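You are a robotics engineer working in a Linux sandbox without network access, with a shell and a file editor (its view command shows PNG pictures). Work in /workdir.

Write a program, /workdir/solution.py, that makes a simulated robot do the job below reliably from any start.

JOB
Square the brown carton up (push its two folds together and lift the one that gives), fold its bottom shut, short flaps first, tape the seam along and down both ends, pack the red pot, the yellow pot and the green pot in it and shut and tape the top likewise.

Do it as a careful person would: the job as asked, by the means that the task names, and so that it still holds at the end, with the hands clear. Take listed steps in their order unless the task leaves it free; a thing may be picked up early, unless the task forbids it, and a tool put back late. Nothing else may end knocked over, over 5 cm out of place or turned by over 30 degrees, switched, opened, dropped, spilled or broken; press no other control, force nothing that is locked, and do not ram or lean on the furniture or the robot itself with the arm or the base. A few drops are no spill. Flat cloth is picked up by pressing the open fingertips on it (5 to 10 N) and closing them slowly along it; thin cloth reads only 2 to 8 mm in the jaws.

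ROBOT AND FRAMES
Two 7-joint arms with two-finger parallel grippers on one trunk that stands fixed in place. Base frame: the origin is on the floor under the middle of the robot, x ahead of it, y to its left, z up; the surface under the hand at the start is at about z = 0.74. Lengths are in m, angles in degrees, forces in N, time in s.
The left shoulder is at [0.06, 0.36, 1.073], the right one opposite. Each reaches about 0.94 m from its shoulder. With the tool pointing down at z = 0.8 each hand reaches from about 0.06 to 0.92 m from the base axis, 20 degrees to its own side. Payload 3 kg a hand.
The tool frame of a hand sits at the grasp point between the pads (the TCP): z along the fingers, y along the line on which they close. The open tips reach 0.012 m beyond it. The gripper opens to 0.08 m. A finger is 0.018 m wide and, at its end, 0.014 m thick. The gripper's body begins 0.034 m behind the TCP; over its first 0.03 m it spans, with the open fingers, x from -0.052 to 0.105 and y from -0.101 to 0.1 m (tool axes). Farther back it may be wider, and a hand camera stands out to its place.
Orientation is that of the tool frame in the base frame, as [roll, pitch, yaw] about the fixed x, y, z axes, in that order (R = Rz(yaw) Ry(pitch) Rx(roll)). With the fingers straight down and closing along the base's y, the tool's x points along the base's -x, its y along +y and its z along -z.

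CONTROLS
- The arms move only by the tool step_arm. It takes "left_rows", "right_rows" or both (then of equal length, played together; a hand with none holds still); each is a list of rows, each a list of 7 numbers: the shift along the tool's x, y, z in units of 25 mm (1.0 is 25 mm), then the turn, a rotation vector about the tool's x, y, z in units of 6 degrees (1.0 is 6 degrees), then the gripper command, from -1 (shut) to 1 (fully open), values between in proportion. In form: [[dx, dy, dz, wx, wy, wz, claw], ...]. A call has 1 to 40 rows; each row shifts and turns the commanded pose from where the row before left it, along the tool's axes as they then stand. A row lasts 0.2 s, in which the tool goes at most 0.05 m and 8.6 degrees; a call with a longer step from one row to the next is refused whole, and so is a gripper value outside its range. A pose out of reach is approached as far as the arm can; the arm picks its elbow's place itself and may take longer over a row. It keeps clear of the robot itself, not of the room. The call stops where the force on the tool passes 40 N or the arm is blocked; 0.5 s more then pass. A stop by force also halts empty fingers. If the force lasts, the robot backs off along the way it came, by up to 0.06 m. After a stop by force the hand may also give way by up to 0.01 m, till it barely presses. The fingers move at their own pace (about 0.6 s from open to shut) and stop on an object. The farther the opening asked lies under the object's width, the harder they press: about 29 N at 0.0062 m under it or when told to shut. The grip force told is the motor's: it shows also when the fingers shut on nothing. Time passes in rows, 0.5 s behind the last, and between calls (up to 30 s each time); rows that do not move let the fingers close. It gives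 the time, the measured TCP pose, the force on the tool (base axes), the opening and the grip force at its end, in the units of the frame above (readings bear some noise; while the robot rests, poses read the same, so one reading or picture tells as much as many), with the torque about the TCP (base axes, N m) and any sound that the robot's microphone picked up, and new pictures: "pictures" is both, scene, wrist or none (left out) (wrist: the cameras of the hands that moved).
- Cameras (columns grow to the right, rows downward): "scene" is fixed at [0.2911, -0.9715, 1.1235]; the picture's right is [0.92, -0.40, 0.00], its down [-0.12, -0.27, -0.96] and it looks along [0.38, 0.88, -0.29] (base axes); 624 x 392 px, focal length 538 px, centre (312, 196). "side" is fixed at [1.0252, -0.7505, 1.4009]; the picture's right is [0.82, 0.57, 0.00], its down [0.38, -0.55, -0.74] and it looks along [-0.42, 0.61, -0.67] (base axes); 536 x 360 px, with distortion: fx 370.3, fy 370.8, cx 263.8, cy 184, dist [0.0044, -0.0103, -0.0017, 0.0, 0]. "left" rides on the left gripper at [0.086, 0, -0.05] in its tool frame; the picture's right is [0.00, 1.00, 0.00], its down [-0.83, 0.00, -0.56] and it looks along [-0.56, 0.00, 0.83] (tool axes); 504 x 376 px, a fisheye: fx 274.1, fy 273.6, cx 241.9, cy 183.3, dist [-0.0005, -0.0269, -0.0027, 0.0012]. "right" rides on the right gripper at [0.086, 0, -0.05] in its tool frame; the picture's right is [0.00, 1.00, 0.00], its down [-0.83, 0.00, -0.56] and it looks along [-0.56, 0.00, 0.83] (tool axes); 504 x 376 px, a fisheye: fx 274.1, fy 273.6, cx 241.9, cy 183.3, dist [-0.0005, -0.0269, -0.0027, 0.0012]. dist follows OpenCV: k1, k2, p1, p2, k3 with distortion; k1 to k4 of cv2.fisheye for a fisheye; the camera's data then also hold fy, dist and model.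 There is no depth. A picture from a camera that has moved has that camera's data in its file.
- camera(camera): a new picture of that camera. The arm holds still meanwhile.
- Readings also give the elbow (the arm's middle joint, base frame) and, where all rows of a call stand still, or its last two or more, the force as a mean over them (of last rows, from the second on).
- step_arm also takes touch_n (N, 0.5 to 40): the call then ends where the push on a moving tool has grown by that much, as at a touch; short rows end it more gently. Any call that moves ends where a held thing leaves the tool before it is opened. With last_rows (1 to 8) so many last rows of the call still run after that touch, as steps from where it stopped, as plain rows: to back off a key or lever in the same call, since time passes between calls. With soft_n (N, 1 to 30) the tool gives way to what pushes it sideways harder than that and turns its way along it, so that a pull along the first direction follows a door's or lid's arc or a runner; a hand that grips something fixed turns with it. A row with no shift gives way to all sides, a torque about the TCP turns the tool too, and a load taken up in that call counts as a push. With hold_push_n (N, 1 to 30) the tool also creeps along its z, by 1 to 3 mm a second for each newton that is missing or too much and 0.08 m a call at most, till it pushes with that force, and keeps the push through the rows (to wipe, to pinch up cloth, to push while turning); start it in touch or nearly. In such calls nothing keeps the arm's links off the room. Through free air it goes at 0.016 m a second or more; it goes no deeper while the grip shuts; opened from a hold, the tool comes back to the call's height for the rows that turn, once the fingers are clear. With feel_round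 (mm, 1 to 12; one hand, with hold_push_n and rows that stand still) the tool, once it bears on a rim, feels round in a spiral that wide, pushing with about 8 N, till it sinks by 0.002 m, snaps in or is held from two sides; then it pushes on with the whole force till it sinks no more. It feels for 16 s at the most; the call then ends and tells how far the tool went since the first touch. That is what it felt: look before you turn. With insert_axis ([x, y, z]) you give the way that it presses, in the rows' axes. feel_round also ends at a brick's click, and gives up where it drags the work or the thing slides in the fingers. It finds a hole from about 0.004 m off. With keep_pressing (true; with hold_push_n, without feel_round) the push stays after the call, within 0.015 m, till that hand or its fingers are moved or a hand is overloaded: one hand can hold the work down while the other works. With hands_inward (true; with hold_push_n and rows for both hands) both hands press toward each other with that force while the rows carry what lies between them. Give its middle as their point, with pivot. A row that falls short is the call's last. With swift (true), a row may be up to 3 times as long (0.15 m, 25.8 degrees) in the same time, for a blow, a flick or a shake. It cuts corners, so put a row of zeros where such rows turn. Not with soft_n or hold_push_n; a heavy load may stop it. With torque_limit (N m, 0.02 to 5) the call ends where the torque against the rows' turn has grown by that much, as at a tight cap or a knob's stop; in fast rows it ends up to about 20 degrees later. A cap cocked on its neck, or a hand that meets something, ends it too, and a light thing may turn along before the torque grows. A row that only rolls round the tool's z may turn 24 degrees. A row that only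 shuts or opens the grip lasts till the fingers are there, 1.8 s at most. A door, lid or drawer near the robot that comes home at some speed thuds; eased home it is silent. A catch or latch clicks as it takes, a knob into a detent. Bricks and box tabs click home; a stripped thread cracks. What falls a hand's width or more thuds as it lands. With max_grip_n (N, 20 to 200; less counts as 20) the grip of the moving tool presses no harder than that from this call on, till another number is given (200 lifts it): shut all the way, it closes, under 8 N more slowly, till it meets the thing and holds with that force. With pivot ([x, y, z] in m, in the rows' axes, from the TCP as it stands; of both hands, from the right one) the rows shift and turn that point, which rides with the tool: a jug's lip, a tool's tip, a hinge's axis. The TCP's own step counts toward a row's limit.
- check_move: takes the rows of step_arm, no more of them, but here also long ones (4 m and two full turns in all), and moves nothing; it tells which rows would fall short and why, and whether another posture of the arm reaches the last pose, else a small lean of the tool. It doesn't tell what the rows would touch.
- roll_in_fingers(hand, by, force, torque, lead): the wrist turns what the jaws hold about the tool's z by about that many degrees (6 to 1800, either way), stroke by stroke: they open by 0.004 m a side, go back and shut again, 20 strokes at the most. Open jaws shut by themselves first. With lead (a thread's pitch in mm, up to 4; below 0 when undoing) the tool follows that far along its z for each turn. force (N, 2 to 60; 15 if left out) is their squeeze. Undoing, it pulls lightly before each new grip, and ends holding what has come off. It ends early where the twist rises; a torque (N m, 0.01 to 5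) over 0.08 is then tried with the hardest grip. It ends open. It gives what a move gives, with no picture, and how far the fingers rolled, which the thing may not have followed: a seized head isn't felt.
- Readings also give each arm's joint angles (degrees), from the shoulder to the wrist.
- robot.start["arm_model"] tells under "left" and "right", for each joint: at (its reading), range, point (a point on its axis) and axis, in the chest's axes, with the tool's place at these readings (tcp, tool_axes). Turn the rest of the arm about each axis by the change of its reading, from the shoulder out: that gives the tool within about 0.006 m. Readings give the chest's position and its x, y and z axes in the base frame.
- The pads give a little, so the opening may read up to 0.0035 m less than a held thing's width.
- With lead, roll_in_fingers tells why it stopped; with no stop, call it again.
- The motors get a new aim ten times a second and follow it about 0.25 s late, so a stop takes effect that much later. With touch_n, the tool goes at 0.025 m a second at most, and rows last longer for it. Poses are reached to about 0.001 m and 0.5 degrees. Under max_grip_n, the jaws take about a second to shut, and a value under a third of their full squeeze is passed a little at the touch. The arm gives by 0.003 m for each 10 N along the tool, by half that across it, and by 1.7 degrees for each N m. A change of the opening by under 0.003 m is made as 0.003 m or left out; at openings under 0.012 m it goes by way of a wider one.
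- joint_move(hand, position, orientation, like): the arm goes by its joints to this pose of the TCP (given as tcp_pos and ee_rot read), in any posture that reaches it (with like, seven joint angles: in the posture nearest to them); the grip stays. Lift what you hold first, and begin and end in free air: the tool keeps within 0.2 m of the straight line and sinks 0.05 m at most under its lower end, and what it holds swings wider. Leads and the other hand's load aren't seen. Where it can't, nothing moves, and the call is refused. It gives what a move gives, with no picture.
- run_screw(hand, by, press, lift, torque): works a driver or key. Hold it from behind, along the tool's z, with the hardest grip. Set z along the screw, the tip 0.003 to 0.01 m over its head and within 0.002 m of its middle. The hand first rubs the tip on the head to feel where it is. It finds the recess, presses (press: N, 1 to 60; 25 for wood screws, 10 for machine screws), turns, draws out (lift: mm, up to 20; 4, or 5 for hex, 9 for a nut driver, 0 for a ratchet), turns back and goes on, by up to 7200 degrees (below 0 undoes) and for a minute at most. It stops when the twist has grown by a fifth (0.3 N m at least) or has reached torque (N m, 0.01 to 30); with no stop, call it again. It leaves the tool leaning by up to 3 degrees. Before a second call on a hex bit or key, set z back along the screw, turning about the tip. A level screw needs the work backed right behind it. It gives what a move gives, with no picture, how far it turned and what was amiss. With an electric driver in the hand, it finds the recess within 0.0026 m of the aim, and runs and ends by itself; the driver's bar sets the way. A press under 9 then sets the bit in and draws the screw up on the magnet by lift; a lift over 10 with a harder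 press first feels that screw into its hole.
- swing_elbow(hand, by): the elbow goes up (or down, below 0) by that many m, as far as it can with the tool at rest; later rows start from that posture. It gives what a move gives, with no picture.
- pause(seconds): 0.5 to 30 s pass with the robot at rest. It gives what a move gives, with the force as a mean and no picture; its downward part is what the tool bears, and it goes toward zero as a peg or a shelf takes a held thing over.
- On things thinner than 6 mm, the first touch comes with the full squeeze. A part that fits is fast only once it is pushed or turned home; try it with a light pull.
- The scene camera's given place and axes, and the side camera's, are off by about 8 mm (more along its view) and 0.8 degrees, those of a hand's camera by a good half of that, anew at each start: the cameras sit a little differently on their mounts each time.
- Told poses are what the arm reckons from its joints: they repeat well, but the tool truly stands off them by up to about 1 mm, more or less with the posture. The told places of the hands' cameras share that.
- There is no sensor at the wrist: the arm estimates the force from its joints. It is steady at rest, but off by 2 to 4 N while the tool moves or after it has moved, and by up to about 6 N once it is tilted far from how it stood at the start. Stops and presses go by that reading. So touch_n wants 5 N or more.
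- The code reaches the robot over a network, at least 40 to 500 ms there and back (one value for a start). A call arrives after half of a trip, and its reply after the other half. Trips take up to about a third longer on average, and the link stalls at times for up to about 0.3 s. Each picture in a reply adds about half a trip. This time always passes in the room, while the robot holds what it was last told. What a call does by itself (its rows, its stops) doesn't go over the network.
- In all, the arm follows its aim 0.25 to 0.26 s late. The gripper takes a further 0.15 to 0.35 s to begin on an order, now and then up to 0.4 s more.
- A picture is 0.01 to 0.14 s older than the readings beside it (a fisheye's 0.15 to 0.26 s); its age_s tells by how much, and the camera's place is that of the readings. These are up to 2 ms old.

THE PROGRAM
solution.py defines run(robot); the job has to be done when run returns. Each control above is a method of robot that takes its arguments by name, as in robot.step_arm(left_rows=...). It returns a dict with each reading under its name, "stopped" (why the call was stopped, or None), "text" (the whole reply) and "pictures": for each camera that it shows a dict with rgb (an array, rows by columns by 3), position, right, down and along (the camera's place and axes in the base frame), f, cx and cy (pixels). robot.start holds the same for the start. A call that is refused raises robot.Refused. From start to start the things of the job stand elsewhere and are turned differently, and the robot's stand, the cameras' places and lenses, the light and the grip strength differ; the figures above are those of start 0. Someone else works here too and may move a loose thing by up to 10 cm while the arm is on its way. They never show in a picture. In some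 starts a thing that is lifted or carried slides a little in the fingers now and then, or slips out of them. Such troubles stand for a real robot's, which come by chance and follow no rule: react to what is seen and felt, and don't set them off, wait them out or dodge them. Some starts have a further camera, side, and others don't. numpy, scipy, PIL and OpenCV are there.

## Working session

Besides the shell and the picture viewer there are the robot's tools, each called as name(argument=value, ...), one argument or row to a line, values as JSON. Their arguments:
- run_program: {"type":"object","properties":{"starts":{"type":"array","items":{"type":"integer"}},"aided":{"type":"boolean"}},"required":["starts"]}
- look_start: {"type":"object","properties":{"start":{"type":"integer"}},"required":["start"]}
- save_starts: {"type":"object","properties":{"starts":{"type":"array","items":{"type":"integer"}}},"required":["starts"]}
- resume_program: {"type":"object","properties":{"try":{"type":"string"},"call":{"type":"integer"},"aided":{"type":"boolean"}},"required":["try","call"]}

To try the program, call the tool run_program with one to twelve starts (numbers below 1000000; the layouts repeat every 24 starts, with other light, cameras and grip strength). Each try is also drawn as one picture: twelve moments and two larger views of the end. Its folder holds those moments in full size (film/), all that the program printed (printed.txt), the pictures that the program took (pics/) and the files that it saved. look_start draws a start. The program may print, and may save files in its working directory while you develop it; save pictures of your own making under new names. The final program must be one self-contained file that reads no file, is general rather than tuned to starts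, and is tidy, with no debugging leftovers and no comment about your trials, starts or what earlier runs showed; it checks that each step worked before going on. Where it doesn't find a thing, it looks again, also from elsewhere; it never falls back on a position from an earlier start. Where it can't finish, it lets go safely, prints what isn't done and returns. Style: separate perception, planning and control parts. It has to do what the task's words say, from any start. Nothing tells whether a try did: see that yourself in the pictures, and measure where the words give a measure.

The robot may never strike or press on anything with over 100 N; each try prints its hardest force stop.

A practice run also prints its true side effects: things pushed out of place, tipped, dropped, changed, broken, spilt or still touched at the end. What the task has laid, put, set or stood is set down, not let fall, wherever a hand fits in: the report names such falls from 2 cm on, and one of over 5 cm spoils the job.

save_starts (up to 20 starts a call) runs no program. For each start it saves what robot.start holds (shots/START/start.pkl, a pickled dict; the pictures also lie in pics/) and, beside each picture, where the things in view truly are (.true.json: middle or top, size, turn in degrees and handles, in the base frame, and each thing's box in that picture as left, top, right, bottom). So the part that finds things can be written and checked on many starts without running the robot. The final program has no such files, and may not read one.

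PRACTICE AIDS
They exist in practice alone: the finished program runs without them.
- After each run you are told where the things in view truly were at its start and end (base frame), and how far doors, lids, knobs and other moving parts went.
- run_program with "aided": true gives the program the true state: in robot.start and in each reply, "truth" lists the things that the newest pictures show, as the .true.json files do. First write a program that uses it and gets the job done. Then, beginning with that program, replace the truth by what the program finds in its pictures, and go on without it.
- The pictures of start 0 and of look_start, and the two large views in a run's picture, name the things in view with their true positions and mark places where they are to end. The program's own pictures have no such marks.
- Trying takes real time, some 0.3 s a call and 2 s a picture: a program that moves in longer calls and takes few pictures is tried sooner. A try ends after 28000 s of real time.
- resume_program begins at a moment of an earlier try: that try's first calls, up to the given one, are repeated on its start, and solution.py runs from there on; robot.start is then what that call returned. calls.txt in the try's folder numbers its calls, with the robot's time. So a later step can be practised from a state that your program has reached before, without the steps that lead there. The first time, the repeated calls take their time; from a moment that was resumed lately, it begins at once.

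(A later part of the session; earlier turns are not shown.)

```bash
cd /workdir && cat dev/harness.py dev/why.py tools/summ.py tools/mock.py tools/plib.py build.sh
```

```text
# ---------------- DEV HARNESS ----------------
import sys, pickle, glob, time, traceback, os
np.set_printoptions(precision=4, suppress=True, linewidth=200)
LOG = []
def log(*a):
    with open('log.txt', 'a') as f: print(*a, file=f)
def fmt(t):
    if t is None: return 'None'
    return type(t).__name__[0] + '(' + ' '.join(('%.4f' if k in 'xy' else '%.1f') % v if np.isscalar(v) else '/'.join('%.0f' % a for a in v) for k, v in vars(t).items()) + ')'
TRUTH = {}; COUNT = [0]; JOB = []
_call = Body.call
def call(self, name, **a):
    COUNT[0] += 1
    try: r = _call(self, name, **a)
    except Failure as f:
        log('  #%d FAIL %s %s' % (COUNT[0], name, f)); raise
    for t in r.get('truth') or []:
        o = TRUTH.get(t['name']); TRUTH[t['name']] = t
        if name == 'camera' and JOB and ('pot' in t['name'] or 'gun' in t['name']):
            j = JOB[0]; hand = 'right' if 'gun' in t['name'] and j.gun_home else j.carried[0] if j.carried and j.carried[1] in t['name'] and 'pot' in t['name'] else None
            if hand:
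                P = self.pose(hand, 0); open('log.txt', 'a').write(' INHAND %s %s tilt %s' % (t['name'][:6], ((vec(*t['centre']) - P.point) @ P.axes * 1000).round(), t.get('tilt')))
            elif o and apart(o['centre'], t['centre']) > 0.004: open('log.txt', 'a').write(' MOVED %s %s->%s tilt %s' % (t['name'][:6], o['centre'], t['centre'], t.get('tilt')))
    if name != 'camera':
        hs = [h for h in HANDS if h + '_rows' in a or a.get('hand') == h]
        import inspect
        fr = next((f for f in inspect.stack()[1:] if f.frame.f_locals.get('self').__class__ is Job), None)
        src = (fr.code_context[0].strip().replace('self.body.', '')[:44] if fr else '')
        if name == 'joint_move' and np.abs(self.postures()[hs[0]] - a['like']).max() < 10 or 'way[:1]' in src: return r
        log(' #%d %.0fs %s' % (COUNT[0], r['clock'], src.replace('move(plan', '').replace('move(', '')), *['%s lag%s F%s o%.1f' % (h[0], ' '.join('%.1f' % v for v in self.lag(h) * 1000).join('[]'), ' '.join('%.0f' % v for v in r[h + '_wrist_force']).join('[]'), self.opening(h) * 1000) for h in hs],
            ('roller%s' % (self.lag('right', ROLLER_IN_HAND) * 1000).round(1)) if JOB and JOB[0].gun_home else '', r.get('heard', ''), *(['q', self.postures()[hs[0]].round(), 'dq%.0f' % np.abs(self.postures()[hs[0]] - a['like']).max()] if name == 'joint_move' else []))
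    else: open('log.txt', 'a').write(' #%d cam %s' % (COUNT[0], a['camera'][0]))
    return r
Body.call = call
def truth_text():
    T = TRUTH; c = T.get('brown carton'); o = ''
    if c: o += ' front %s yaw %s tilt %s' % (c['centre'], c['yaw'], c['tilt'])
    for end in ('top', 'bottom'):
        k = ['brown carton %s %s flap' % (w, end) for w in ('front', 'back')]
        if all(x in T for x in k):
            m = (vec(*T[k[0]]['pivot']) + vec(*T[k[1]]['pivot'])) / 2
            if m[2] > 0.83: o += ' M %s' % m
    return o + ' ' + ' '.join(sorted(''.join(w[0] for w in n.split()[2:4]) + '=%.0f' % t['now'] for n, t in T.items() if 'now' in t and abs(t['now']) > 2 and 'left wall' not in n and 'back wall' not in n))
def spy(name, show):
    f = globals()[name]
    def g(*a, **k):
        r = f(*a, **k); log('    ' + name, show(r, *a)); return r
    globals()[name] = g
spy('find_carton', lambda r, *a: fmt(r) + ' |' + truth_text())
spy('find_pot', lambda r, v, c, *a: c + ' ' + fmt(r) + ' | %s' % TRUTH.get(c + ' pot', {}).get('centre'))
spy('find_gun', lambda r, *a: fmt(r) + ' | %s %s' % (TRUTH.get('red tape gun', {}).get('handles'), TRUTH.get('red tape gun', {}).get('yaw')))
_ov = overlap
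def overlap(*a):
    r = _ov(*a); open('log.txt', 'a').write(' ov%.2f' % r); return r
spy('calibrate', lambda r, *a: '%.3f %s' % (r[1], [(m * 1000).round(1) for m in a[2]]))
_enter = Job.enter
def enter(self, ways, touched=(), load=(), apart_till=None):
    s, tr = self.planner.postures(ways, self.body.postures(), self.scene, touched, load, apart_till)
    if s < 0.3: log('    low score %.2f' % s, why(self.planner, ways, tr, self.scene, touched, load, self.body.postures()) if tr else '')
    return _enter(self, ways, touched, load, apart_till)
Job.enter = enter
_view = Job.view
def view(self, hand):
    pic = self.body.picture(hand); v = View(pic, self.mounts[hand])
    pickle.dump((hand, {k: x for k, x in pic.items() if k != 'rgb'}, self.mounts[hand].copy(), pack(self), dict(TRUTH), self.body.pose(hand, 0)._asdict()), open('view%03d.pkl' % COUNT[0], 'wb'))
    return v
Job.view = view
def flat_(o):
    if isinstance(o, (Thing, Room, Scene)): return ('@', type(o).__name__, {k: flat_(v) for k, v in vars(o).items()})
    if isinstance(o, Pose): return ('@', 'Pose', o._asdict())
    if isinstance(o, dict): return {k: flat_(v) for k, v in o.items()}
    if isinstance(o, tuple): return tuple(flat_(v) for v in o)
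    return o
def unflat(o):
    if isinstance(o, tuple) and len(o) == 3 and isinstance(o[0], str) and o[0] == '@': return globals()[o[1]](**{k: unflat(v) for k, v in o[2].items()})
    if isinstance(o, dict): return {k: unflat(v) for k, v in o.items()}
    if isinstance(o, tuple): return tuple(unflat(v) for v in o)
    return o
def pack(job): return flat_({**{k: v for k, v in vars(job).items() if k not in ('body', 'planner')}, 'aim': job.body.aim})
_letgo = Job.let_go
def let_go(self):
    log('!! TROUBLE', sys.exc_info()[1]); _letgo(self)
Job.let_go = let_go
def run(robot):
    first = 0
    if robot.start['clock'] > 0:
        for f in sorted(glob.glob('/workdir/runs/*/state*.pkl'), reverse=True):
            k, n, clock, pos, st, start = pickle.load(open(f, 'rb'))
            if -1 < robot.start['clock'] - clock < 12 and np.abs(pos - np.r_[robot.start['left_tcp_pos'], robot.start['right_tcp_pos']]).max() < 0.0006: break
        else: raise SystemExit('no state')
        robot.start.update({k: v for k, v in start.items() if k not in robot.start})
        job = Job(robot); st = unflat(st); job.body.aim = st.pop('aim'); vars(job).update(st); first = k; COUNT[0] = n
    else: job = Job(robot)
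    JOB.append(job); start = {k: robot.start[k] for k in ('arm_model', 'chest axes', 'chest position')}
    for k, (name, step) in enumerate(job.steps()):
        if k < first: continue
        if k > LAST: break
        r = job.body.readings
        pickle.dump((k, COUNT[0], r['clock'], np.r_[r['left_tcp_pos'], r['right_tcp_pos']], pack(job), start), open('state%02d.pkl' % k, 'wb'))
        log('== %d %s call %d' % (k, name, COUNT[0]))
        try: job.attempt(step) if hasattr(job, 'attempt') else step()
        except Failure as f:
            log('FAILED', k, name, f); print('FAILED', k, name, f); return
        except Exception:
            log(traceback.format_exc()); print(traceback.format_exc()[-150:]); return
    log('== done'); print('done', COUNT[0], 'calls')
def why(P, ways, tr, sc, touched=(), load=(), now=None):
    paths = subdivide({h: w[0] for h, w in ways.items()}, ways, 0.04, 12); o = []
    names = {**{k: v for k, v in loose_solids(sc).items()}, 'fixed': fixed_solids(sc.room)}
    for h, t in tr.items():
        A = P.arms[h]; B = A.balls(t); m = np.minimum(t - A.low, A.high - t)
        r = [A.solve(q[None], p, 0) for q, p in zip(t, paths[h])]; miss = np.array([x[1][0] for x in r]); mob = np.array([x[2][0] for x in r])
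        if m.min() < 11: o.append('%s j%d m%.0f@%d' % (h[0], m.min(0).argmin() + 1, m.min(), m.min(1).argmin()))
        if miss.max() > 7e-4: o.append('%s miss%.3f@%d' % (h[0], miss.max(), miss.argmax()))
        if mob.min() < 0.035: o.append('%s mob%.3f@%d' % (h[0], mob.min(), mob.argmin()))
        for k, v in names.items():
            if not (k in touched and k != 'carton'):
                g = Obstacles(v).gap(B[:, :, None, :])
                if g.min() < 0.018: o.append('%s link%d-%s %.3f@%d' % (h[0], g.min(0).argmin(), k, g.min(), g.min(1).argmin()))
            if k not in touched and k != 'table':
                g = np.array([Obstacles(v).gap(hand_balls(*p, load)[:, None]) for p in paths[h]])
                if g.min() < 0.005: o.append('%s hand%d-%s %.3f@%d' % (h[0], g.min(0).argmin(), k, g.min(), g.min(1).argmin()))
    Bs = [P.arms[h].all_balls(tr[h] if h in tr else now[h][None], load if h in tr else ()) for h in HANDS]
    n = len(Arm.RADII); g = min(gap_between(Bs[0][:, :n], Bs[1]).min(), gap_between(Bs[0], Bs[1][:, :n]).min())
    if g < 0.018: o.append('arms %.3f' % g)
    return '[' + ', '.join(o) + ' /%d]' % len(next(iter(paths.values())))
import sys, glob, re
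for a in sys.argv[1:]:
    rng = [int(x) for x in a.split('-')]
    for n in range(rng[0], rng[-1] + 1):
        for d in glob.glob('/workdir/runs/%03d_*' % n):
            try: t = open(d + '/log.txt').read()
            except OSError: continue
            print('#####', d.split('/')[-1]); step = ''; last = {}
            for m in re.finditer(r'== (\d+) [^\n]*call (\d+)|== done|!! TROUBLE[^\n]*|FAILED[^\n]*|Traceback[\s\S]*|low score[^\n]*|MOVED [^#\n]*?tilt \S+|INHAND (.{6}) \[([^\]]*)\] tilt (\S+)|find_\w+ (?:\w+ )?None|dq\d+', t):
                s = m.group(0)
                if m.group(1): step = m.group(1) + '@' + m.group(2); last = {}; continue
                if s.startswith('INHAND'):
                    v = [float(x) for x in m.group(4).split()]; o = last.get(m.group(3)); last[m.group(3)] = v
                    if not o or max(abs(x - y) for x, y in zip(o, v)) < 3: continue
                    s = 'SLID %s %s->%s tilt %s' % (m.group(3), o, v, m.group(5))
                if s.startswith('low') and float(s.split()[2]) > 0.1: continue
                c = re.findall(r'#(\d+)', t[:m.start()])
                print('  ', step, '#' + (c[-1] if c else ''), s[:200] if not s.startswith('Trace') else s[-500:])
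"""kinematic mock: runs Job on the fitted scenes, perception = belief. usage: mock.py 0,1,2 [seed]"""
exec(open('/workdir/tools/plib.py').read())
class Robot:
    class Refused(Exception): pass
    def __init__(s, start):
        s.start = start; s.arms = {h: Arm(start, h) for h in HANDS}; s.q = {h: vec(*start[h + '_joint angles']) for h in HANDS}; s.o = {h: .08 for h in HANDS}
        s.aim = {h: Pose(*s.arms[h].chain(s.q[h])[:2], 0) for h in HANDS}; s.n = 0
        start.update(s.read())
    def read(s):
        r = {}
        for h in HANDS:
            r.update({h + '_tcp_pos': s.aim[h].point, h + '_ee_rot': euler(s.aim[h].axes), h + '_joint angles': s.q[h], h + '_opening': s.o[h]})
        s.n += 1; return r
    def step_arm(s, **a):
        r = {}
        for h in HANDS:
            for row in a.get(h + '_rows', []):
                p = s.aim[h]; s.aim[h] = Pose(p.point + p.axes @ vec(*row[:3]) * .025, p.axes @ Rotation.from_rotvec(vec(*row[3:6]) * 6, degrees=True).as_matrix(), 0)
                q, miss, _ = s.arms[h].solve(s.q[h][None], s.aim[h], 4); s.q[h] = q[0]
                if miss[0] > .004: r['stopped'] = 'out of reach %s %.3f' % (h, miss[0])
                o = (row[6] + 1) * .04
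                near = lambda p, d: apart(p, s.aim[h].point) < d and s.aim[h].point[2] < .8
                if o > 0.001: s.o[h] = o
                elif s.o[h] > .058 or s.o[h] == .05:
                    sc = JOB.scene; s.o[h] = .054 if any(near(t.point(), .02) for t in sc.pots.values()) else .022 if sc.gun and near(sc.gun.point(GUN_GRIP), .02) else .003
        return {**s.read(), **r}
    def joint_move(s, hand, position, orientation, like):
        s.aim[hand] = Pose(vec(*position), Rotation.from_euler('xyz', orientation, degrees=True).as_matrix(), 0)
        s.q[hand] = s.arms[hand].solve(vec(*like)[None], s.aim[hand], 5)[0][0]; return s.read()
class J(Job):
    def view(s, hand): return None
    def enter(s, ways, touched=(), load=(), apart_till=None):
        sc, tr = s.planner.postures(ways, s.body.postures(), s.scene, touched, load, apart_till)
        if sc < 0.1: OUT.append('%s %.2f%s' % (STEP, sc, why(s.planner, ways, tr, s.scene, touched, load, s.body.postures()) if tr else ''))
        return Job.enter(s, ways, touched, load, apart_till)
    def let_go(s):
        OUT.append('%s TROUBLE %s' % (STEP, sys.exc_info()[1])); Job.let_go(s)
overlap = lambda *a: 1.0
find_carton = lambda v, g, *a: g[0]
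find_pot = lambda v, c, sc: sc.pots[c]
find_gun = lambda v, r: JOB.scene.gun
if os.path.exists('/workdir/tools/mock_extra.py'): exec(open('/workdir/tools/mock_extra.py').read())
import builtins, io
S = scenes()
for n in ([int(a) for a in sys.argv[1].split(',')] if sys.argv[1] != 'all' else list(S)):
    t0 = time.time(); OUT = []; R = Robot(pickle.load(open(f'/workdir/data/survey{n}.pkl', 'rb'))['start']); JOB = J(R); JOB.scene = S[n]; JOB.place = work_place(S[n])
    rng = np.random.default_rng(n * 100 + int(sys.argv[2])) if len(sys.argv) > 2 else None
    for k, (name, step) in list(enumerate(JOB.steps()))[1:]:
        STEP = str(k)
        if rng is not None and k == 10:
            for _ in range(100):
                c = POTS[rng.integers(3)]; p = JOB.scene.pots[c]; q = p.point() + heading(rng.uniform(0, 360)) * rng.uniform(.04, .1); rm = JOB.scene.room
                if obstacles(JOB.scene, [c, 'table']).gap(np.r_[q[:2], TABLE + .02, .035][None]) > 0 and q[0] > rm.edge + .03: break
            JOB.scene.pots[c] = Thing(*q[:2]); OUT.append('moved %s %s' % (c, q[:2].round(2)))
        try:
            with contextlib.redirect_stdout(io.StringIO()): JOB.attempt(step)
        except Failure as f: OUT.append('FAILED %d %s' % (k, f)); break
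        if k == 1: OUT.append(' '.join('%.2f,%.2f' % (p.x, p.y) for p in JOB.scene.pots.values()))
    print(n, 'M %.2f %.2f %ds %dc' % (JOB.place.x, JOB.place.y, time.time() - t0, R.n), ' | '.join(OUT)[:600], flush=True)
import pickle, os, glob, json, sys, time
for f in sorted(glob.glob('/workdir/src/[1-5]_*.py')): exec(compile(open(f).read(), f, 'exec'))
from PIL import Image
np.set_printoptions(precision=4, suppress=True, linewidth=200)
def survey(n):
    d = pickle.load(open(f'/workdir/data/survey{n}.pkl', 'rb'))
    mounts = {h: np.zeros(6) for h in HANDS}
    return [View(p, mounts[h]) for h, p in d['views']], mounts, d
SURVEYS = [n for n in range(24) if os.path.exists(f'/workdir/data/survey{n}.pkl')]
def truths(T):
    o = {}
    if 'brown carton' in T: c = T['brown carton']; o['carton'] = Tube(*c['centre'][:2], c['yaw'])
    for k in POTS:
        if k + ' pot' in T: o[k] = Thing(*T[k + ' pot']['centre'][:2])
    if 'red tape gun' in T: g = T['red tape gun']; o['gun'] = Thing(*g['handles'][0][:2], g['yaw'])
    if 'leaflet' in T:
        l = T['leaflet']; yaw = wrap(l['yaw'] + 90, 180); o['leaflet'] = Thing(*(vec(*l['centre']) - 0.0965 * heading(yaw))[:2], yaw)
    return o
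def draw(view, solids, k=2, reach=3):
    im = np.clip(view.image * (150, 165, 170), 0, 255).astype(np.uint8); im = cv2.resize(im, None, fx=k, fy=k, interpolation=cv2.INTER_CUBIC)
    if solids:
        w, px, nr = outline_samples(view, solids)
        if len(px):
            sh, ok = find_edges(view, px, nr, reach)
            for p, o, s in zip(px, ok, sh): cv2.circle(im, tuple(((p + .5) * k * 4 - 2).round().astype(int)), 4, (0, 0, 255) if o and abs(s) < 1 else (255, 0, 255) if o else (0, 0, 0), -1, cv2.LINE_AA, 2)
    return im
def classes(view):
    im = np.zeros(view.image.shape, np.uint8)
    for k, c in dict(table=(60, 90, 160), card=(150, 110, 60), red=(255, 0, 0), yellow=(255, 255, 0), green=(0, 255, 0), orange=(255, 140, 0), white=(255, 255, 255)).items(): im[view.masks[k]] = c
    return im
def grid(ims, cols, f='/workdir/v/s.png', scale=1):
    ims = list(ims) + [0 * ims[0]] * (-len(ims) % cols)
    M = np.vstack([np.hstack(ims[i:i + cols]) for i in range(0, len(ims), cols)])
    if scale != 1: M = cv2.resize(M, None, fx=scale, fy=scale, interpolation=cv2.INTER_AREA)
    Image.fromarray(M).save(f)
def scenes():
    out = {}
    for n, (r, c, g, p) in pickle.load(open('/workdir/data/scenes.pkl', 'rb')).items():
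        out[n] = Scene(Room(r['edge'], r['left'], r['right'], Thing(**r['leaflet'])), Tube(**c), Thing(**g), {k: Thing(**v) for k, v in p.items()})
    return out
def why(P, ways, tr, sc, touched=(), load=(), now=None):
    paths = subdivide({h: w[0] for h, w in ways.items()}, ways, 0.04, 12); o = []
    names = {**{k: v for k, v in loose_solids(sc).items()}, 'fixed': fixed_solids(sc.room)}
    for h, t in tr.items():
        A = P.arms[h]; B = A.balls(t); m = np.minimum(t - A.low, A.high - t)
        r = [A.solve(q[None], p, 0) for q, p in zip(t, paths[h])]; miss = np.array([x[1][0] for x in r]); mob = np.array([x[2][0] for x in r])
        if m.min() < 11: o.append('%s j%d m%.0f@%d' % (h[0], m.min(0).argmin() + 1, m.min(), m.min(1).argmin()))
        if miss.max() > 7e-4: o.append('%s miss%.3f@%d' % (h[0], miss.max(), miss.argmax()))
        if mob.min() < 0.035: o.append('%s mob%.3f@%d' % (h[0], mob.min(), mob.argmin()))
        for k, v in names.items():
            if not (k in touched and k != 'carton'):
                g = Obstacles(v).gap(B[:, :, None, :])
                if g.min() < 0.018: o.append('%s link%d-%s %.3f@%d' % (h[0], g.min(0).argmin(), k, g.min(), g.min(1).argmin()))
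            if k not in touched and k != 'table':
                g = np.array([Obstacles(v).gap(hand_balls(*p, load)[:, None]) for p in paths[h]])
                if g.min() < 0.005: o.append('%s hand%d-%s %.3f@%d' % (h[0], g.min(0).argmin(), k, g.min(), g.min(1).argmin()))
    Bs = [P.arms[h].all_balls(tr[h] if h in tr else now[h][None], load if h in tr else ()) for h in HANDS]
    n = len(Arm.RADII); g = min(gap_between(Bs[0][:, :n], Bs[1]).min(), gap_between(Bs[0], Bs[1][:, :n]).min())
    if g < 0.018: o.append('arms %.3f' % g)
    return '[' + ', '.join(o) + ' /%d]' % len(next(iter(paths.values())))
import importlib
def unflat(o):
    if isinstance(o, tuple) and len(o) == 3 and isinstance(o[0], str) and o[0] == '@': return globals()[o[1]](**{k: unflat(v) for k, v in o[2].items()})
    if isinstance(o, dict): return {k: unflat(v) for k, v in o.items()}
    return o
def rv(run, n):
    """view n of a run -> view, job state, truth, pose"""
    d = glob.glob('/workdir/runs/%03d_*' % run)[0] if isinstance(run, int) else run
    hand, pic, mount, st, T, pose = pickle.load(open(d + '/view%03d.pkl' % n, 'rb'))
    for f in sorted(glob.glob(d + '/pics/*_%s.json' % hand)):
        j = json.load(open(f))
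        if np.allclose(j['position'], pic['position'], atol=2e-4) and np.allclose(j['along'], pic['along'], atol=2e-3):
            k = len([1 for g in glob.glob(d + '/view*.pkl') if int(g[-7:-4]) <= n])
            cand = f
            if abs(int(os.path.basename(f)[:3]) - k) == 0: break
    pic['rgb'] = np.array(Image.open(cand[:-5] + '.png').convert('RGB'))
    return View(pic, mount), unflat(st), T, Pose(**pose)
#!/bin/bash
# ./build.sh dev [LAST]  -> harness build ; ./build.sh -> final
cd /workdir
if [ "$1" = dev ]; then (cat src/[1-5]_*.py dev/why.py dev/harness.py; echo "LAST = ${2:-99}") > solution.py; else cat src/[1-6]_*.py > solution.py; fi
python3 -m py_compile solution.py && wc -l solution.py
```

```bash
cd /workdir && python3 tools/summ.py 56; ls runs/056_start25 | head -20; sed -n '/^== 7 /,$p' runs/056_start25/log.txt | cut -c1-260 | head -60
```

```text
##### 056_start46
   7@174 #206 !! TROUBLE a move was cut short: stopped in row 18 (right hand): the force on the tool passed its limit at 40 N (the readings are from after the stop); the commanded pose is now the measured one
   7@174 #209 SLID red ta [-40.0, 18.0, -1.0]->[-39.0, 17.0, -4.0] tilt 4
   7@174 #232 !! TROUBLE the tape gun has moved
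   7@174 #247 !! TROUBLE the tape gun has moved
   7@174 #262 !! TROUBLE the tape gun has moved
   7@174 #262 FAILED 7 tape the bottom the tape gun has moved
##### 056_start37
   7@188 #222 !! TROUBLE the robot refused a move: it found no way there; nothing moved
   7@188 #223 FAILED 7 tape the bottom the robot refused a move: it found no way there; nothing moved
##### 056_start33
   1@25 #84 !! TROUBLE a move was cut short: stopped in row 4 (left hand): the held thing left the tool; the commanded pose is now the measured one
   1@25 #92 find_gun None
   10@311 #313 low score -0.03 [l j7 m1@8, l mob0.024@3, l link2-fixed 0.014@3 /9]
   10@311 #322 !! TROUBLE the robot refused a move: it found no way there; nothing moved
   10@311 #322 low score -0.02 [l j7 m2@3, l mob0.022@3, l link2-fixed 0.016@3 /8]
   10@311 #335 find_gun None
   10@311 #351 low score -0.04 [l j7 m1@8, l mob0.026@3, l link2-fixed 0.018@3 /9]
   10@311 #360 !! TROUBLE the robot refused a move: it found no way there; nothing moved
   10@311 #360 low score -0.01 [l j7 m2@3, l mob0.024@3 /8]
   10@311 #373 find_gun None
   10@311 #389 low score -0.02 [l j7 m2@8, l mob0.028@3 /9]
   10@311 #398 !! TROUBLE the robot refused a move: it found no way there; nothing moved
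   10@311 #398 low score -0.01 [l j7 m2@3, l mob0.023@3 /8]
   10@311 #411 find_gun None
   10@311 #427 low score -0.04 [l j7 m1@8, l mob0.027@3 /9]
   10@311 #436 !! TROUBLE the robot refused a move: it found no way there; nothing moved
   10@311 #436 low score -0.01 [l j7 m2@3, l mob0.025@3 /8]
   10@311 #443 FAILED 10 pack the red pot the robot refused a move: it found no way there; nothing moved
##### 056_start25
   7@199 #230 !! TROUBLE a move was cut short: stopped in row 19 (right hand): the force on the tool passed its limit at 40 N (the readings are from after the stop); the commanded pose is now the measured one
   7@199 #233 SLID red ta [-40.0, 17.0, 0.0]->[-38.0, 18.0, -4.0] tilt 7
   7@199 #256 !! TROUBLE the tape gun has moved
   7@199 #271 !! TROUBLE the tape gun has moved
   7@199 #286 !! TROUBLE the tape gun has moved
   7@199 #286 FAILED 7 tape the bottom the tape gun has moved
##### 056_start40
   7@186 #201 !! TROUBLE the robot refused a move: it found no way there; nothing moved
   7@186 #226 !! TROUBLE the tape gun has moved
   7@186 #241 !! TROUBLE the tape gun has moved
   7@186 #256 !! TROUBLE the tape gun has moved
   7@186 #256 FAILED 7 tape the bottom the tape gun has moved
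##### 056_start27
   7@216 #230 low score 0.01 [r j5 m2@24, arms -0.069 /36]
   7@216 #251 SLID red ta [-39.0, 17.0, 10.0]->[-39.0, 18.0, 13.0] tilt 17
   9@285 #292 !! TROUBLE a move was cut short: stopped in row 14 (right hand): the force on the tool changed by as much as was asked; the commanded pose now lies on the row's line, as far along as the tool got
   9@285 #302 find_gun None
   9@285 #332 find_carton None
   9@285 #337 !! TROUBLE a long flap does not stay open
   9@285 #344 find_gun None
   9@285 #365 !! TROUBLE a move was cut short: stopped in row 14 (right hand): the force on the tool changed by as much as was asked; the commanded pose now lies on the row's line, as far along as the tool got
   9@285 #372 find_gun None
   9@285 #392 !! TROUBLE a move was cut short: stopped in row 14 (right hand): the force on the tool changed by as much as was asked; the commanded pose now lies on the row's line, as far along as the tool got
   9@285 #392 FAILED 9 open its top a move was cut short: stopped in row 14 (right hand): the force on the tool changed by as much as was asked; the commanded pose now lies on the row's line, as far along as the to
calls.txt
film
film.png
log.txt
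pics
printed.txt
solution.py
state00.pkl
state01.pkl
state02.pkl
state03.pkl
state04.pkl
state05.pkl
state06.pkl
state07.pkl
view002.pkl
view003.pkl
view006.pkl
view009.pkl
view012.pkl
== 7 tape the bottom call 199
 #202 cam r ov0.96    find_gun T(0.6918 -0.4940 -10.4) | [[0.69, -0.494, 0.769]] -10.0
 #203 315s creep(plan["grip"]) r lag[-0.1 -0.2 -0.2] F[0 2 2] o59.5  
 #204 317s grip("right", 0) r lag[-0.1 -0.3 -0.3] F[2 2 1] o21.9  
 #205 cam r #206 320s ["lift"]) r lag[0.0 -0.5 -0.9] F[-0 0 -3] o21.9 roller[ 0.  -0.5  0.1] 
 INHAND red ta [-40.  17.   1.] tilt 0 #207 cam r INHAND red ta [-40.  17.  -0.] tilt 0 #210 cam l ov0.98 #211 326s creep(list(plan.values())[1]) l lag[0.1 -0.1 -0.2] F[0 1 -0] o70.1 roller[ 0.4 -0.5  0.4] 
 INHAND red ta [-40.  17.  -0.] tilt 0 #212 cam l ov0.99 #213 328s hold["press"], 0.008) l lag[-1.1 1.2 -9.7] F[-1 2 16] o69.1 roller[ 0.6 -0.6  0.1] 
 INHAND red ta [-40.  17.   0.] tilt 90 #216 cam r INHAND red ta [-40.  17.   0.] tilt 90 #217 cam l #218 336s ["ready"], 0.02) r lag[0.2 -0.0 -0.4] F[-1 2 0] o21.9 roller[ 0.3  0.2 -0.4] 
 #219 338s ["far"], 0.004) r lag[-1.7 2.2 -0.8] F[5 -0 1] o21.9 roller[-6.5  4.6  0.1] rip
 #220 346s joined(plan, ["rise", "begin"]), 0.005) r lag[0.4 -0.2 -5.5] F[1 0 12] o21.9 roller[-0.8  0.2 -5.5] rip, rip, rip, rip
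 #221 348s hold["off"], rest=0) l lag[0.1 0.4 -0.2] F[-1 0 -1] o70.1 roller[-0.9 -0.4 -5.6] 
 #222 351s ["seam"], 0.015) r lag[-0.0 -0.5 -4.9] F[-2 2 9] o21.9 roller[-0.7 -0.4 -5. ] rip, rip
 #225 357s hold["near"], rest=0) l lag[0.1 0.4 -0.4] F[1 -0 -0] o80.0 roller[-1.  -0.6 -4.9] 
 #226 359s hold["press"], 0.005) l lag[-4.4 -0.7 -10.8] F[8 -2 15] o79.5 roller[-2.3  0.1 -5.4] rip
 #227 368s joined(plan, ["round", "near"]), 0.005, r lag[0.9 0.2 -0.4] F[-4 3 2] o21.9 roller[ 1.9 -0.6  1.1] 
 #228 369s joined(plan, ["round", "near"]), 0.005, r lag[7.2 -4.3 -4.9] F[-19 8 12] o21.9 roller[ 7.3 -5.6 -4.1] rip
 #229 372s ["down"], 0.005) r lag[6.7 -5.5 -7.6] F[-18 6 18] o24.6 roller[  0.6  -6.7 -13.8] 
  #230 FAIL step_arm a move was cut short: stopped in row 19 (right hand): the force on the tool passed its limit at 40 N (the readings are from after the stop); the commanded pose is now the measured one
!! TROUBLE a move was cut short: stopped in row 19 (right hand): the force on the tool passed its limit at 40 N (the readings are from after the stop); the commanded pose is now the measured one
 #231 378s grip(hand, pose.opening) l lag[0.0 0.0 0.0] F[1 2 1] o79.8 roller[-0.3 -0.9 -0.9] 
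 #232 380s {hand: [back, shifted(back, np.clip(1.0 l lag[0.4 -0.2 1.5] F[-1 -1 -3] o80.0 roller[-0.3 -0.9 -0.9] 
 #233 381s {hand: [back, shifted(back, np.clip(1.0 r lag[-0.2 0.3 -0.8] F[0 0 -2] o21.9 roller[-0.9 -0.7 -1. ] 
 INHAND red ta [-38.  18.  -4.] tilt 7 #236 cam r #237 388s ["lower"], rest=0) r lag[0.0 0.2 -0.4] F[0 -1 -1] o21.9 roller[-0.2 -0.5 -0.7] 
 #238 390s ["set"], 0.005) r lag[0.2 0.1 -0.3] F[1 0 -2] o21.9 roller[ 0.1 -0.2  0.4] 
 #239 392s grip("right", 0.06) r lag[0.0 0.1 -0.1] F[0 -0 2] o59.8 roller[-0.1 -0.2  0.6] 
 #240 393s ["off"]) r lag[0.6 -0.0 -0.2] F[1 1 0] o59.8  
 #244 cam l #245 cam r ov0.99    find_carton B(0.6882 -0.0721 -12.3 88.9 0.0 84/86 92/84) | front [0.706, 0.002, 0.866] yaw 168.0 tilt 90 M [ 0.689 -0.073  0.917] bb=90 fb=90 lb=90 rb=90 rw=89
 #246 cam l #247 cam r ov0.80    find_gun T(0.6870 -0.4707 -19.4) | [[0.685, -0.493, 0.769]] -10.0
 #248 cam l #249 cam r ov0.88    find_pot red T(0.8608 0.2401 0.0) | [0.859, 0.239, 0.76]
 #250 cam l #251 cam r ov0.87    find_pot yellow T(0.6217 0.2257 0.0) | [0.62, 0.225, 0.76]
 #252 cam l #253 cam r ov0.87    find_pot green T(0.8311 0.1508 0.0) | [0.83, 0.15, 0.76]
 #256 cam r ov0.96    find_gun T(0.6869 -0.4930 -10.3) | [[0.685, -0.493, 0.769]] -10.0
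!! TROUBLE the tape gun has moved
 #259 cam l #260 cam r ov0.99    find_carton B(0.6880 -0.0726 -12.1 88.6 0.0 84/86 92/84) | front [0.706, 0.002, 0.866] yaw 168.0 tilt 90 M [ 0.689 -0.073  0.917] bb=90 fb=90 lb=90 rb=90 rw=89
 #261 cam l #262 cam r ov0.79    find_gun T(0.6855 -0.4701 -19.4) | [[0.685, -0.493, 0.769]] -10.0
 #263 cam l #264 cam r ov0.88    find_pot red T(0.8606 0.2395 0.0) | [0.859, 0.239, 0.76]
 #265 cam l #266 cam r ov0.87    find_pot yellow T(0.6215 0.2256 0.0) | [0.62, 0.225, 0.76]
 #267 cam l #268 cam r ov0.86    find_pot green T(0.8307 0.1506 0.0) | [0.83, 0.15, 0.76]
 #271 cam r ov0.96    find_gun T(0.6868 -0.4930 -10.3) | [[0.685, -0.493, 0.769]] -10.0
!! TROUBLE the tape gun has moved
 #274 cam l #275 cam r ov0.99    find_carton B(0.6879 -0.0724 -12.2 88.5 0.0 84/86 92/84) | front [0.706, 0.002, 0.866] yaw 168.0 tilt 90 M [ 0.689 -0.073  0.917] bb=90 fb=90 lb=90 rb=90 rw=89
 #276 cam l #277 cam r ov0.81    find_gun T(0.6852 -0.4704 -19.3) | [[0.685, -0.493, 0.769]] -10.0
 #278 cam l #279 cam r ov0.88    find_pot red T(0.8607 0.2400 0.0) | [0.859, 0.239, 0.76]
 #280 cam l #281 cam r ov0.87    find_pot yellow T(0.6213 0.2254 0.0) | [0.62, 0.225, 0.76]
 #282 cam l #283 cam r ov0.87    find_pot green T(0.8308 0.1507 0.0) | [0.83, 0.15, 0.76]
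 #286 cam r ov0.96    find_gun T(0.6868 -0.4929 -10.3) | [[0.685, -0.493, 0.769]] -10.0
!! TROUBLE the tape gun has moved
FAILED 7 tape the bottom the tape gun has moved
```

```bash
cd /workdir && for s in 46 37 40 27 33; do echo "#### $s"; sed -n '/^== 7 /,$p' runs/056_start$s/log.txt | cut -c1-230 | awk '/TROUBLE/{print; exit} /^== 8/{exit} {print}' | sed 's/INHAND red ta/IH/g' ; done
```

```text
#### 46
== 7 tape the bottom call 174
 #177 cam r ov0.96    find_gun T(0.6036 -0.5565 5.6) | [[0.603, -0.557, 0.769]] 6.0
 #178 297s creep(plan["grip"]) r lag[-0.2 0.3 0.1] F[1 0 0] o60.1  
 #179 300s grip("right", 0) r lag[-0.1 0.4 0.1] F[-0 0 1] o22.0  
 #180 cam r #181 302s ["lift"]) r lag[0.3 0.5 0.4] F[-1 0 -5] o22.0 roller[0.3 0.2 2. ] 
 IH [-41.  17.  -1.] tilt 0 #182 cam r IH [-40.  17.  -0.] tilt 0 #185 cam l ov0.98 #186 310s creep(list(plan.values())[1]) l lag[-0.1 -0.0 -0.3] F[2 -2 1] o70.2 roller[-0.1  0.1  0.9] 
 IH [-40.  17.  -0.] tilt 0 #187 cam l ov0.99 #188 312s hold["press"], 0.008) l lag[-1.6 0.6 -10.1] F[-0 1 21] o68.8 roller[ 0.3 -0.   0.6] 
 IH [-40.  18.  -1.] tilt 90 #192 cam r IH [-40.  18.  -1.] tilt 90 #193 cam l #194 321s ["ready"], 0.02) r lag[0.8 -0.2 0.1] F[2 -0 -1] o22.0 roller[ 1.1 -0.7  0. ] 
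 #195 323s ["far"], 0.004) r lag[-1.1 1.7 -0.2] F[8 -1 -3] o22.0 roller[-6.3  3.3  0.7] rip
 #196 331s joined(plan, ["rise", "begin"]), 0.005) r lag[0.3 -0.5 -5.3] F[4 0 10] o22.0 roller[-1.8 -0.7 -5.3] rip, rip, rip, rip
 #197 334s hold["off"], rest=0) l lag[0.3 -0.4 -0.9] F[2 -1 -0] o69.8 roller[-1.5 -1.  -5.4] 
 #198 337s ["seam"], 0.015) r lag[-0.2 -0.6 -4.2] F[4 0 8] o22.0 roller[-2.7  0.3 -4.4] rip, rip
 #201 343s hold["near"], rest=0) l lag[0.6 -0.2 0.1] F[3 -1 1] o79.9 roller[-1.9  0.2 -4.4] 
 #202 345s hold["press"], 0.005) l lag[-0.6 0.1 -10.6] F[-1 -0 21] o79.9 roller[-1.9  0.4 -4.5] 
 #203 354s joined(plan, ["round", "near"]), 0.005, r lag[1.5 -0.1 -0.1] F[1 1 -0] o22.0 roller[ 1.2  0.2 -0.5] 
 #204 356s joined(plan, ["round", "near"]), 0.005, r lag[4.0 -2.3 -2.2] F[-8 5 4] o22.0 roller[ 4.3 -1.6 -2.2] rip
 #205 358s ["down"], 0.005) r lag[6.2 -4.5 -5.3] F[-13 5 15] o24.5 roller[ -0.7  -4.6 -13. ] 
  #206 FAIL step_arm a move was cut short: stopped in row 18 (right hand): the force on the tool passed its limit at 40 N (the readings are from after the stop); the commanded pose is now the measured one
!! TROUBLE a move was cut short: stopped in row 18 (right hand): the force on the tool passed its limit at 40 N (the readings are from after the stop); the commanded pose is now the measured one
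#### 37
== 7 tape the bottom call 188
 #191 cam r ov0.95    find_gun T(0.6011 -0.4691 7.8) | [[0.603, -0.469, 0.769]] 8.0
 #192 361s creep(plan["grip"]) r lag[-0.1 -0.2 0.0] F[0 -0 -0] o59.7  
 #193 363s grip("right", 0) r lag[-0.1 -0.2 -0.2] F[0 0 -0] o21.8  
 #194 cam r #195 366s ["lift"]) r lag[0.2 -0.6 0.3] F[-0 -0 -4] o21.8 roller[ 0.1 -1.1  1.1] 
 IH [-43.  17.   0.] tilt 1 #196 cam r IH [-44.  17.   0.] tilt 0 #199 cam l ov0.97 #200 375s creep(list(plan.values())[1]) l lag[-0.6 -0.0 -0.0] F[-2 -0 1] o69.6 roller[ 0.6 -0.4 -0.2] 
 IH [-44.  17.   0.] tilt 0 #201 cam l ov0.99 #202 378s hold["press"], 0.008) l lag[-0.4 1.4 -9.5] F[-3 5 20] o68.6 roller[ 1.  -0.5 -0.6] 
    low score 0.29 [r j5 m8@27, arms -0.063 /36]
 IH [-43.  18.   1.] tilt 91 #205 cam r IH [-43.  18.   1.] tilt 91 #206 cam l #207 387s ["ready"], 0.02) r lag[0.1 -0.2 0.2] F[5 1 -6] o21.8 roller[0.3 0.1 0.2] 
 #208 390s ["far"], 0.004) r lag[-1.0 1.2 -0.4] F[10 -0 -7] o21.8 roller[-5.2  3.4  0.4] 
 #209 398s joined(plan, ["rise", "begin"]), 0.005) r lag[-0.4 -0.6 -8.0] F[8 -0 14] o21.8 roller[-3.9  0.3 -8. ] rip, rip, rip, rip
 #210 400s hold["off"], rest=0) l lag[0.2 -0.1 -0.1] F[-1 2 0] o69.6 roller[-3.9 -0.3 -8. ] rip
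 #211 404s ["seam"], 0.015) r lag[-1.7 -0.7 -7.4] F[10 0 13] o21.8 roller[-6.5  0.2 -7.8] rip, rip, rip
 #214 411s hold["near"], rest=0) l lag[0.3 0.2 0.0] F[-1 3 -1] o79.5 roller[-5.8 -0.  -7.8] 
 #215 413s hold["press"], 0.005) l lag[0.8 0.1 -9.9] F[-8 5 19] o79.9 roller[-5.8 -0.2 -8. ] 
 #216 422s joined(plan, ["round", "near"]), 0.005, r lag[0.8 0.4 -0.8] F[6 0 -6] o21.8 roller[ 0.9  0.  -0.5] 
 #217 424s joined(plan, ["round", "near"]), 0.005, r lag[3.9 -1.6 -1.5] F[-3 4 -4] o21.8 roller[ 5.9 -2.8  1.2] rip
 #218 426s ["down"], 0.005) r lag[3.5 -2.0 -1.4] F[-1 4 -5] o21.8 roller[ 5.5 -3.4  1.3] rip
 #219 432s ["cut"], 0.004, 3) r lag[2.6 -0.8 -0.4] F[-1 4 -8] o22.1 roller[ 5.5 -2.3  1. ] snap
 #220 436s ["off"], 0.012) r lag[0.2 0.1 -0.7] F[5 0 -8] o21.8 roller[-0.3  0.5 -0.8] 
 #221 438s hold["off"]) l lag[-0.2 -0.6 -0.3] F[-0 3 0] o79.5 roller[-0.   0.2 -0.9] 
  #222 FAIL joint_move the robot refused a move: it found no way there; nothing moved
!! TROUBLE the robot refused a move: it found no way there; nothing moved
#### 40
== 7 tape the bottom call 186
 #189 cam r ov0.97    find_gun T(0.7190 -0.6377 16.1) | [[0.718, -0.638, 0.769]] 16.0
 #190 309s creep(plan["grip"]) r lag[-0.1 0.5 0.3] F[-2 -2 -1] o60.1  
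 #191 311s grip("right", 0) r lag[-0.1 0.5 0.2] F[-3 -1 2] o22.0  
 #192 cam r #193 313s ["lift"]) r lag[0.3 0.5 0.1] F[-1 -2 -4] o22.0 roller[0.3 0.4 1.6] 
 IH [-41.  18.  -0.] tilt 0 #194 cam r IH [-41.  18.  -0.] tilt 0 #197 cam l ov0.99 #198 319s creep(list(plan.values())[1]) l lag[-0.2 0.2 0.4] F[0 0 2] o70.1 roller[ 0.2 -0.  -0.2] 
 IH [-41.  18.  -0.] tilt 0 #199 cam l ov0.99 #200 322s hold["press"], 0.008) l lag[-0.6 1.6 -9.4] F[-1 1 17] o68.8 roller[ 0.5 -0.  -0.8] 
  #201 FAIL joint_move the robot refused a move: it found no way there; nothing moved
!! TROUBLE the robot refused a move: it found no way there; nothing moved
#### 27
== 7 tape the bottom call 216
 #219 cam r ov0.97    find_gun T(0.5367 -0.6042 -1.5) | [[0.535, -0.603, 0.769]] -1.0
 #220 326s creep(plan["grip"]) r lag[-0.1 0.7 0.1] F[-1 0 -1] o59.6  
 #221 328s grip("right", 0) r lag[-0.0 0.5 0.0] F[-2 1 1] o22.1  
 #222 cam r #223 330s ["lift"]) r lag[-0.1 0.6 -0.4] F[-0 -1 -4] o22.1 roller[-0.2  0.2  1.4] 
 IH [-39.  18.  10.] tilt 15 #224 cam r IH [-39.  18.  11.] tilt 14 #227 cam l ov0.99 #228 337s creep(list(plan.values())[1]) l lag[-0.4 0.1 -0.1] F[-1 -1 2] o69.5 roller[-0.3  0.  -0.5] 
 IH [-39.  18.  10.] tilt 14 #229 cam l ov0.99 #230 339s hold["press"], 0.008) l lag[-0.9 1.3 -9.5] F[-3 0 19] o67.6 roller[ 0.4  0.3 -0.9] 
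    low score 0.01 [r j5 m2@24, arms -0.069 /36]
 IH [-39.  17.  10.] tilt 104 #234 cam r IH [-39.  17.  10.] tilt 104 #235 cam l #236 348s ["ready"], 0.02) r lag[-0.0 -0.0 0.3] F[-4 4 -4] o22.1 roller[ 0.2 -0.3  0.2] 
 #237 350s ["far"], 0.004) r lag[-1.5 1.8 -0.5] F[-1 3 -4] o22.3 roller[-5.2  3.7  0.2] 
 #238 358s joined(plan, ["rise", "begin"]), 0.005) r lag[-0.1 -0.3 -4.0] F[-2 3 6] o22.1 roller[-1.8 -1.9 -4. ] 
 #239 360s hold["off"], rest=0) l lag[0.2 -0.0 0.0] F[-1 -2 -1] o69.5 roller[-1.  -2.3 -3.7] 
 #240 363s ["seam"], 0.015) r lag[-0.3 -0.1 -3.4] F[-4 3 6] o22.1 roller[-1.5 -2.3 -3.4] 
 #244 371s hold["near"], rest=0) l lag[0.0 -0.3 -0.7] F[0 2 -3] o79.6 roller[-1.3 -1.9 -3.4] 
 #245 373s hold["press"], 0.005) l lag[-0.4 0.0 -9.9] F[-6 2 19] o79.4 roller[-1.4 -2.  -3.4] 
 #246 381s joined(plan, ["round", "near"]), 0.005, r lag[0.8 0.3 -0.2] F[-4 4 -4] o22.1 roller[ 0.8  0.5 -0.2] 
 #247 383s joined(plan, ["round", "near"]), 0.005, r lag[1.4 -0.9 -0.8] F[-7 4 -3] o22.1 roller[ 2.  -1.7  0.2] 
 #248 385s ["down"], 0.005) r lag[1.5 -0.7 -0.9] F[-7 4 -2] o22.1 roller[ 1.8 -1.7 -0.1] 
 #249 390s ["cut"], 0.004, 3) r lag[1.2 -0.4 -0.5] F[-5 3 -4] o22.5 roller[ 1.5 -1.1 -0.2] 
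 #250 394s ["off"], 0.012) r lag[0.5 0.1 -0.9] F[-4 3 -4] o22.5 roller[-0.   0.4 -1. ] 
 #251 396s hold["off"]) l lag[-0.2 -0.5 -0.2] F[0 -0 -0] o79.6 roller[-0.4  0.3 -0.8] 
 IH [-39.  18.  13.] tilt 17 #255 cam r #256 406s ["lower"], rest=0) r lag[0.7 0.1 0.4] F[-1 1 -4] o21.8 roller[0.7 0.4 0.9] 
 #257 407s ["set"], 0.005) r lag[-0.2 0.3 -0.9] F[-3 1 -1] o22.1 roller[-0.2  0.6 -2.2] 
 #258 409s grip("right", 0.06) r lag[-0.1 0.1 -0.5] F[-1 1 -1] o60.1 roller[-0.1  0.4 -0.6] 
 #259 411s ["off"]) r lag[0.4 -0.4 -0.5] F[-1 -1 -1] o60.1  
 #264 cam l #265 cam r ov0.97    find_carton B(0.5850 -0.0486 -24.2 89.7 0.0 90/89 92/92) | front [0.618, 0.021, 0.866] yaw 156.0 tilt 90 M [ 0.585 -0.049  0.917] bb=53 fb=53 lb=88 rb=88 rw=89
#### 33
== 7 tape the bottom call 233
 #236 cam r ov0.96    find_gun T(0.6008 -0.6397 9.8) | [[0.6, -0.639, 0.769]] 10.0
 #237 372s creep(plan["grip"]) r lag[0.4 -0.4 0.3] F[1 -0 1] o60.0  
 #238 375s grip("right", 0) r lag[0.5 -0.4 0.2] F[-1 -1 3] o22.0  
 #239 cam r #240 377s ["lift"]) r lag[0.1 0.1 0.0] F[-0 -1 -3] o22.0 roller[ 0.1 -0.3  1.2] 
 IH [-41.  17.  -0.] tilt 0 #241 cam r IH [-41.  17.  -0.] tilt 0 #244 cam l ov0.98 #245 384s creep(list(plan.values())[1]) l lag[0.3 0.1 0.1] F[-0 1 -0] o70.0 roller[ 0.4 -0.3  1.5] 
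 IH [-41.  17.  -0.] tilt 0 #246 cam l ov0.99 #247 386s hold["press"], 0.008) l lag[-0.4 1.8 -10.2] F[-2 1 18] o68.4 roller[ 0.9 -0.3  1.4] 
    low score 0.29 [r j5 m8@25, arms -0.065 /36]
 IH [-42.  18.   1.] tilt 92 #250 cam r IH [-42.  18.   1.] tilt 92 #251 cam l #252 395s ["ready"], 0.02) r lag[0.8 0.7 0.3] F[1 0 -2] o22.0 roller[0.8 0.6 0.3] 
 #253 397s ["far"], 0.004) r lag[-1.8 2.2 -0.6] F[6 -2 -3] o22.0 roller[-6.5  4.   0.3] rip
 #254 405s joined(plan, ["rise", "begin"]), 0.005) r lag[-0.3 -0.8 -6.5] F[3 -3 16] o22.0 roller[-3.7  0.4 -6.5] rip, rip, rip, rip
 #255 407s hold["off"], rest=0) l lag[0.6 0.1 -0.4] F[-0 0 -1] o70.0 roller[-3.3  0.2 -6.5] 
 #256 410s ["seam"], 0.015) r lag[-0.8 -0.7 -6.0] F[2 0 14] o22.0 roller[-4.   0.1 -6.3] rip, rip
 #259 417s hold["near"], rest=0) l lag[0.4 -0.1 0.2] F[0 0 -2] o80.0 roller[-4.  -0.1 -6.3] 
 #260 418s hold["press"], 0.005) l lag[-0.3 0.1 -10.2] F[-6 3 18] o80.0 roller[-4.1 -0.4 -6.2] 
 #261 427s joined(plan, ["round", "near"]), 0.005, r lag[0.4 -0.1 -0.7] F[1 -1 -2] o22.0 roller[ 0.8 -0.2 -0.2] 
 #262 429s joined(plan, ["round", "near"]), 0.005, r lag[2.9 -1.4 -0.8] F[-6 1 -1] o22.0 roller[ 4.9 -1.6  1.4] rip
 #263 431s ["down"], 0.005) r lag[2.7 -1.1 -1.6] F[-5 3 1] o22.0 roller[ 4.4 -2.   0.6] rip
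 #264 436s ["cut"], 0.004, 3) r lag[2.4 -1.3 -0.9] F[-5 2 -1] o22.0 roller[ 5.  -2.7  0.4] snap
 #265 440s ["off"], 0.012) r lag[1.0 -0.3 -0.2] F[1 -1 -3] o22.0 roller[ 0.8 -0.1 -0.3] 
 #266 442s hold["off"]) l lag[0.2 -0.3 -0.3] F[-2 0 -2] o80.0 roller[ 0.7 -0.2 -0.5] 
 IH [-41.  17.   1.] tilt 2 #269 cam r #270 452s ["lower"], rest=0) r lag[-0.3 -0.1 -0.4] F[1 1 -2] o22.0 roller[-0.3  0.1 -0.5] 
 #271 453s ["set"], 0.005) r lag[-0.7 0.3 -1.8] F[2 -1 1] o22.0 roller[-0.6  0.9 -6.2] 
 #272 456s grip("right", 0.06) r lag[-0.4 0.4 -1.7] F[2 -0 1] o60.0 roller[-0.3  1.  -6.4] 
 #273 457s ["off"]) r lag[0.1 0.3 -0.5] F[0 -1 1] o60.0  
 #277 cam l #278 cam r ov0.99    find_carton B(0.6186 -0.0557 -22.3 90.3 0.0 90/87 92/92) | front [0.65, 0.015, 0.866] yaw 158.0 tilt 90 M [ 0.62   -0.0555  0.917 ] bb=90 fb=90 lb=90 rb=90 rw=89
```

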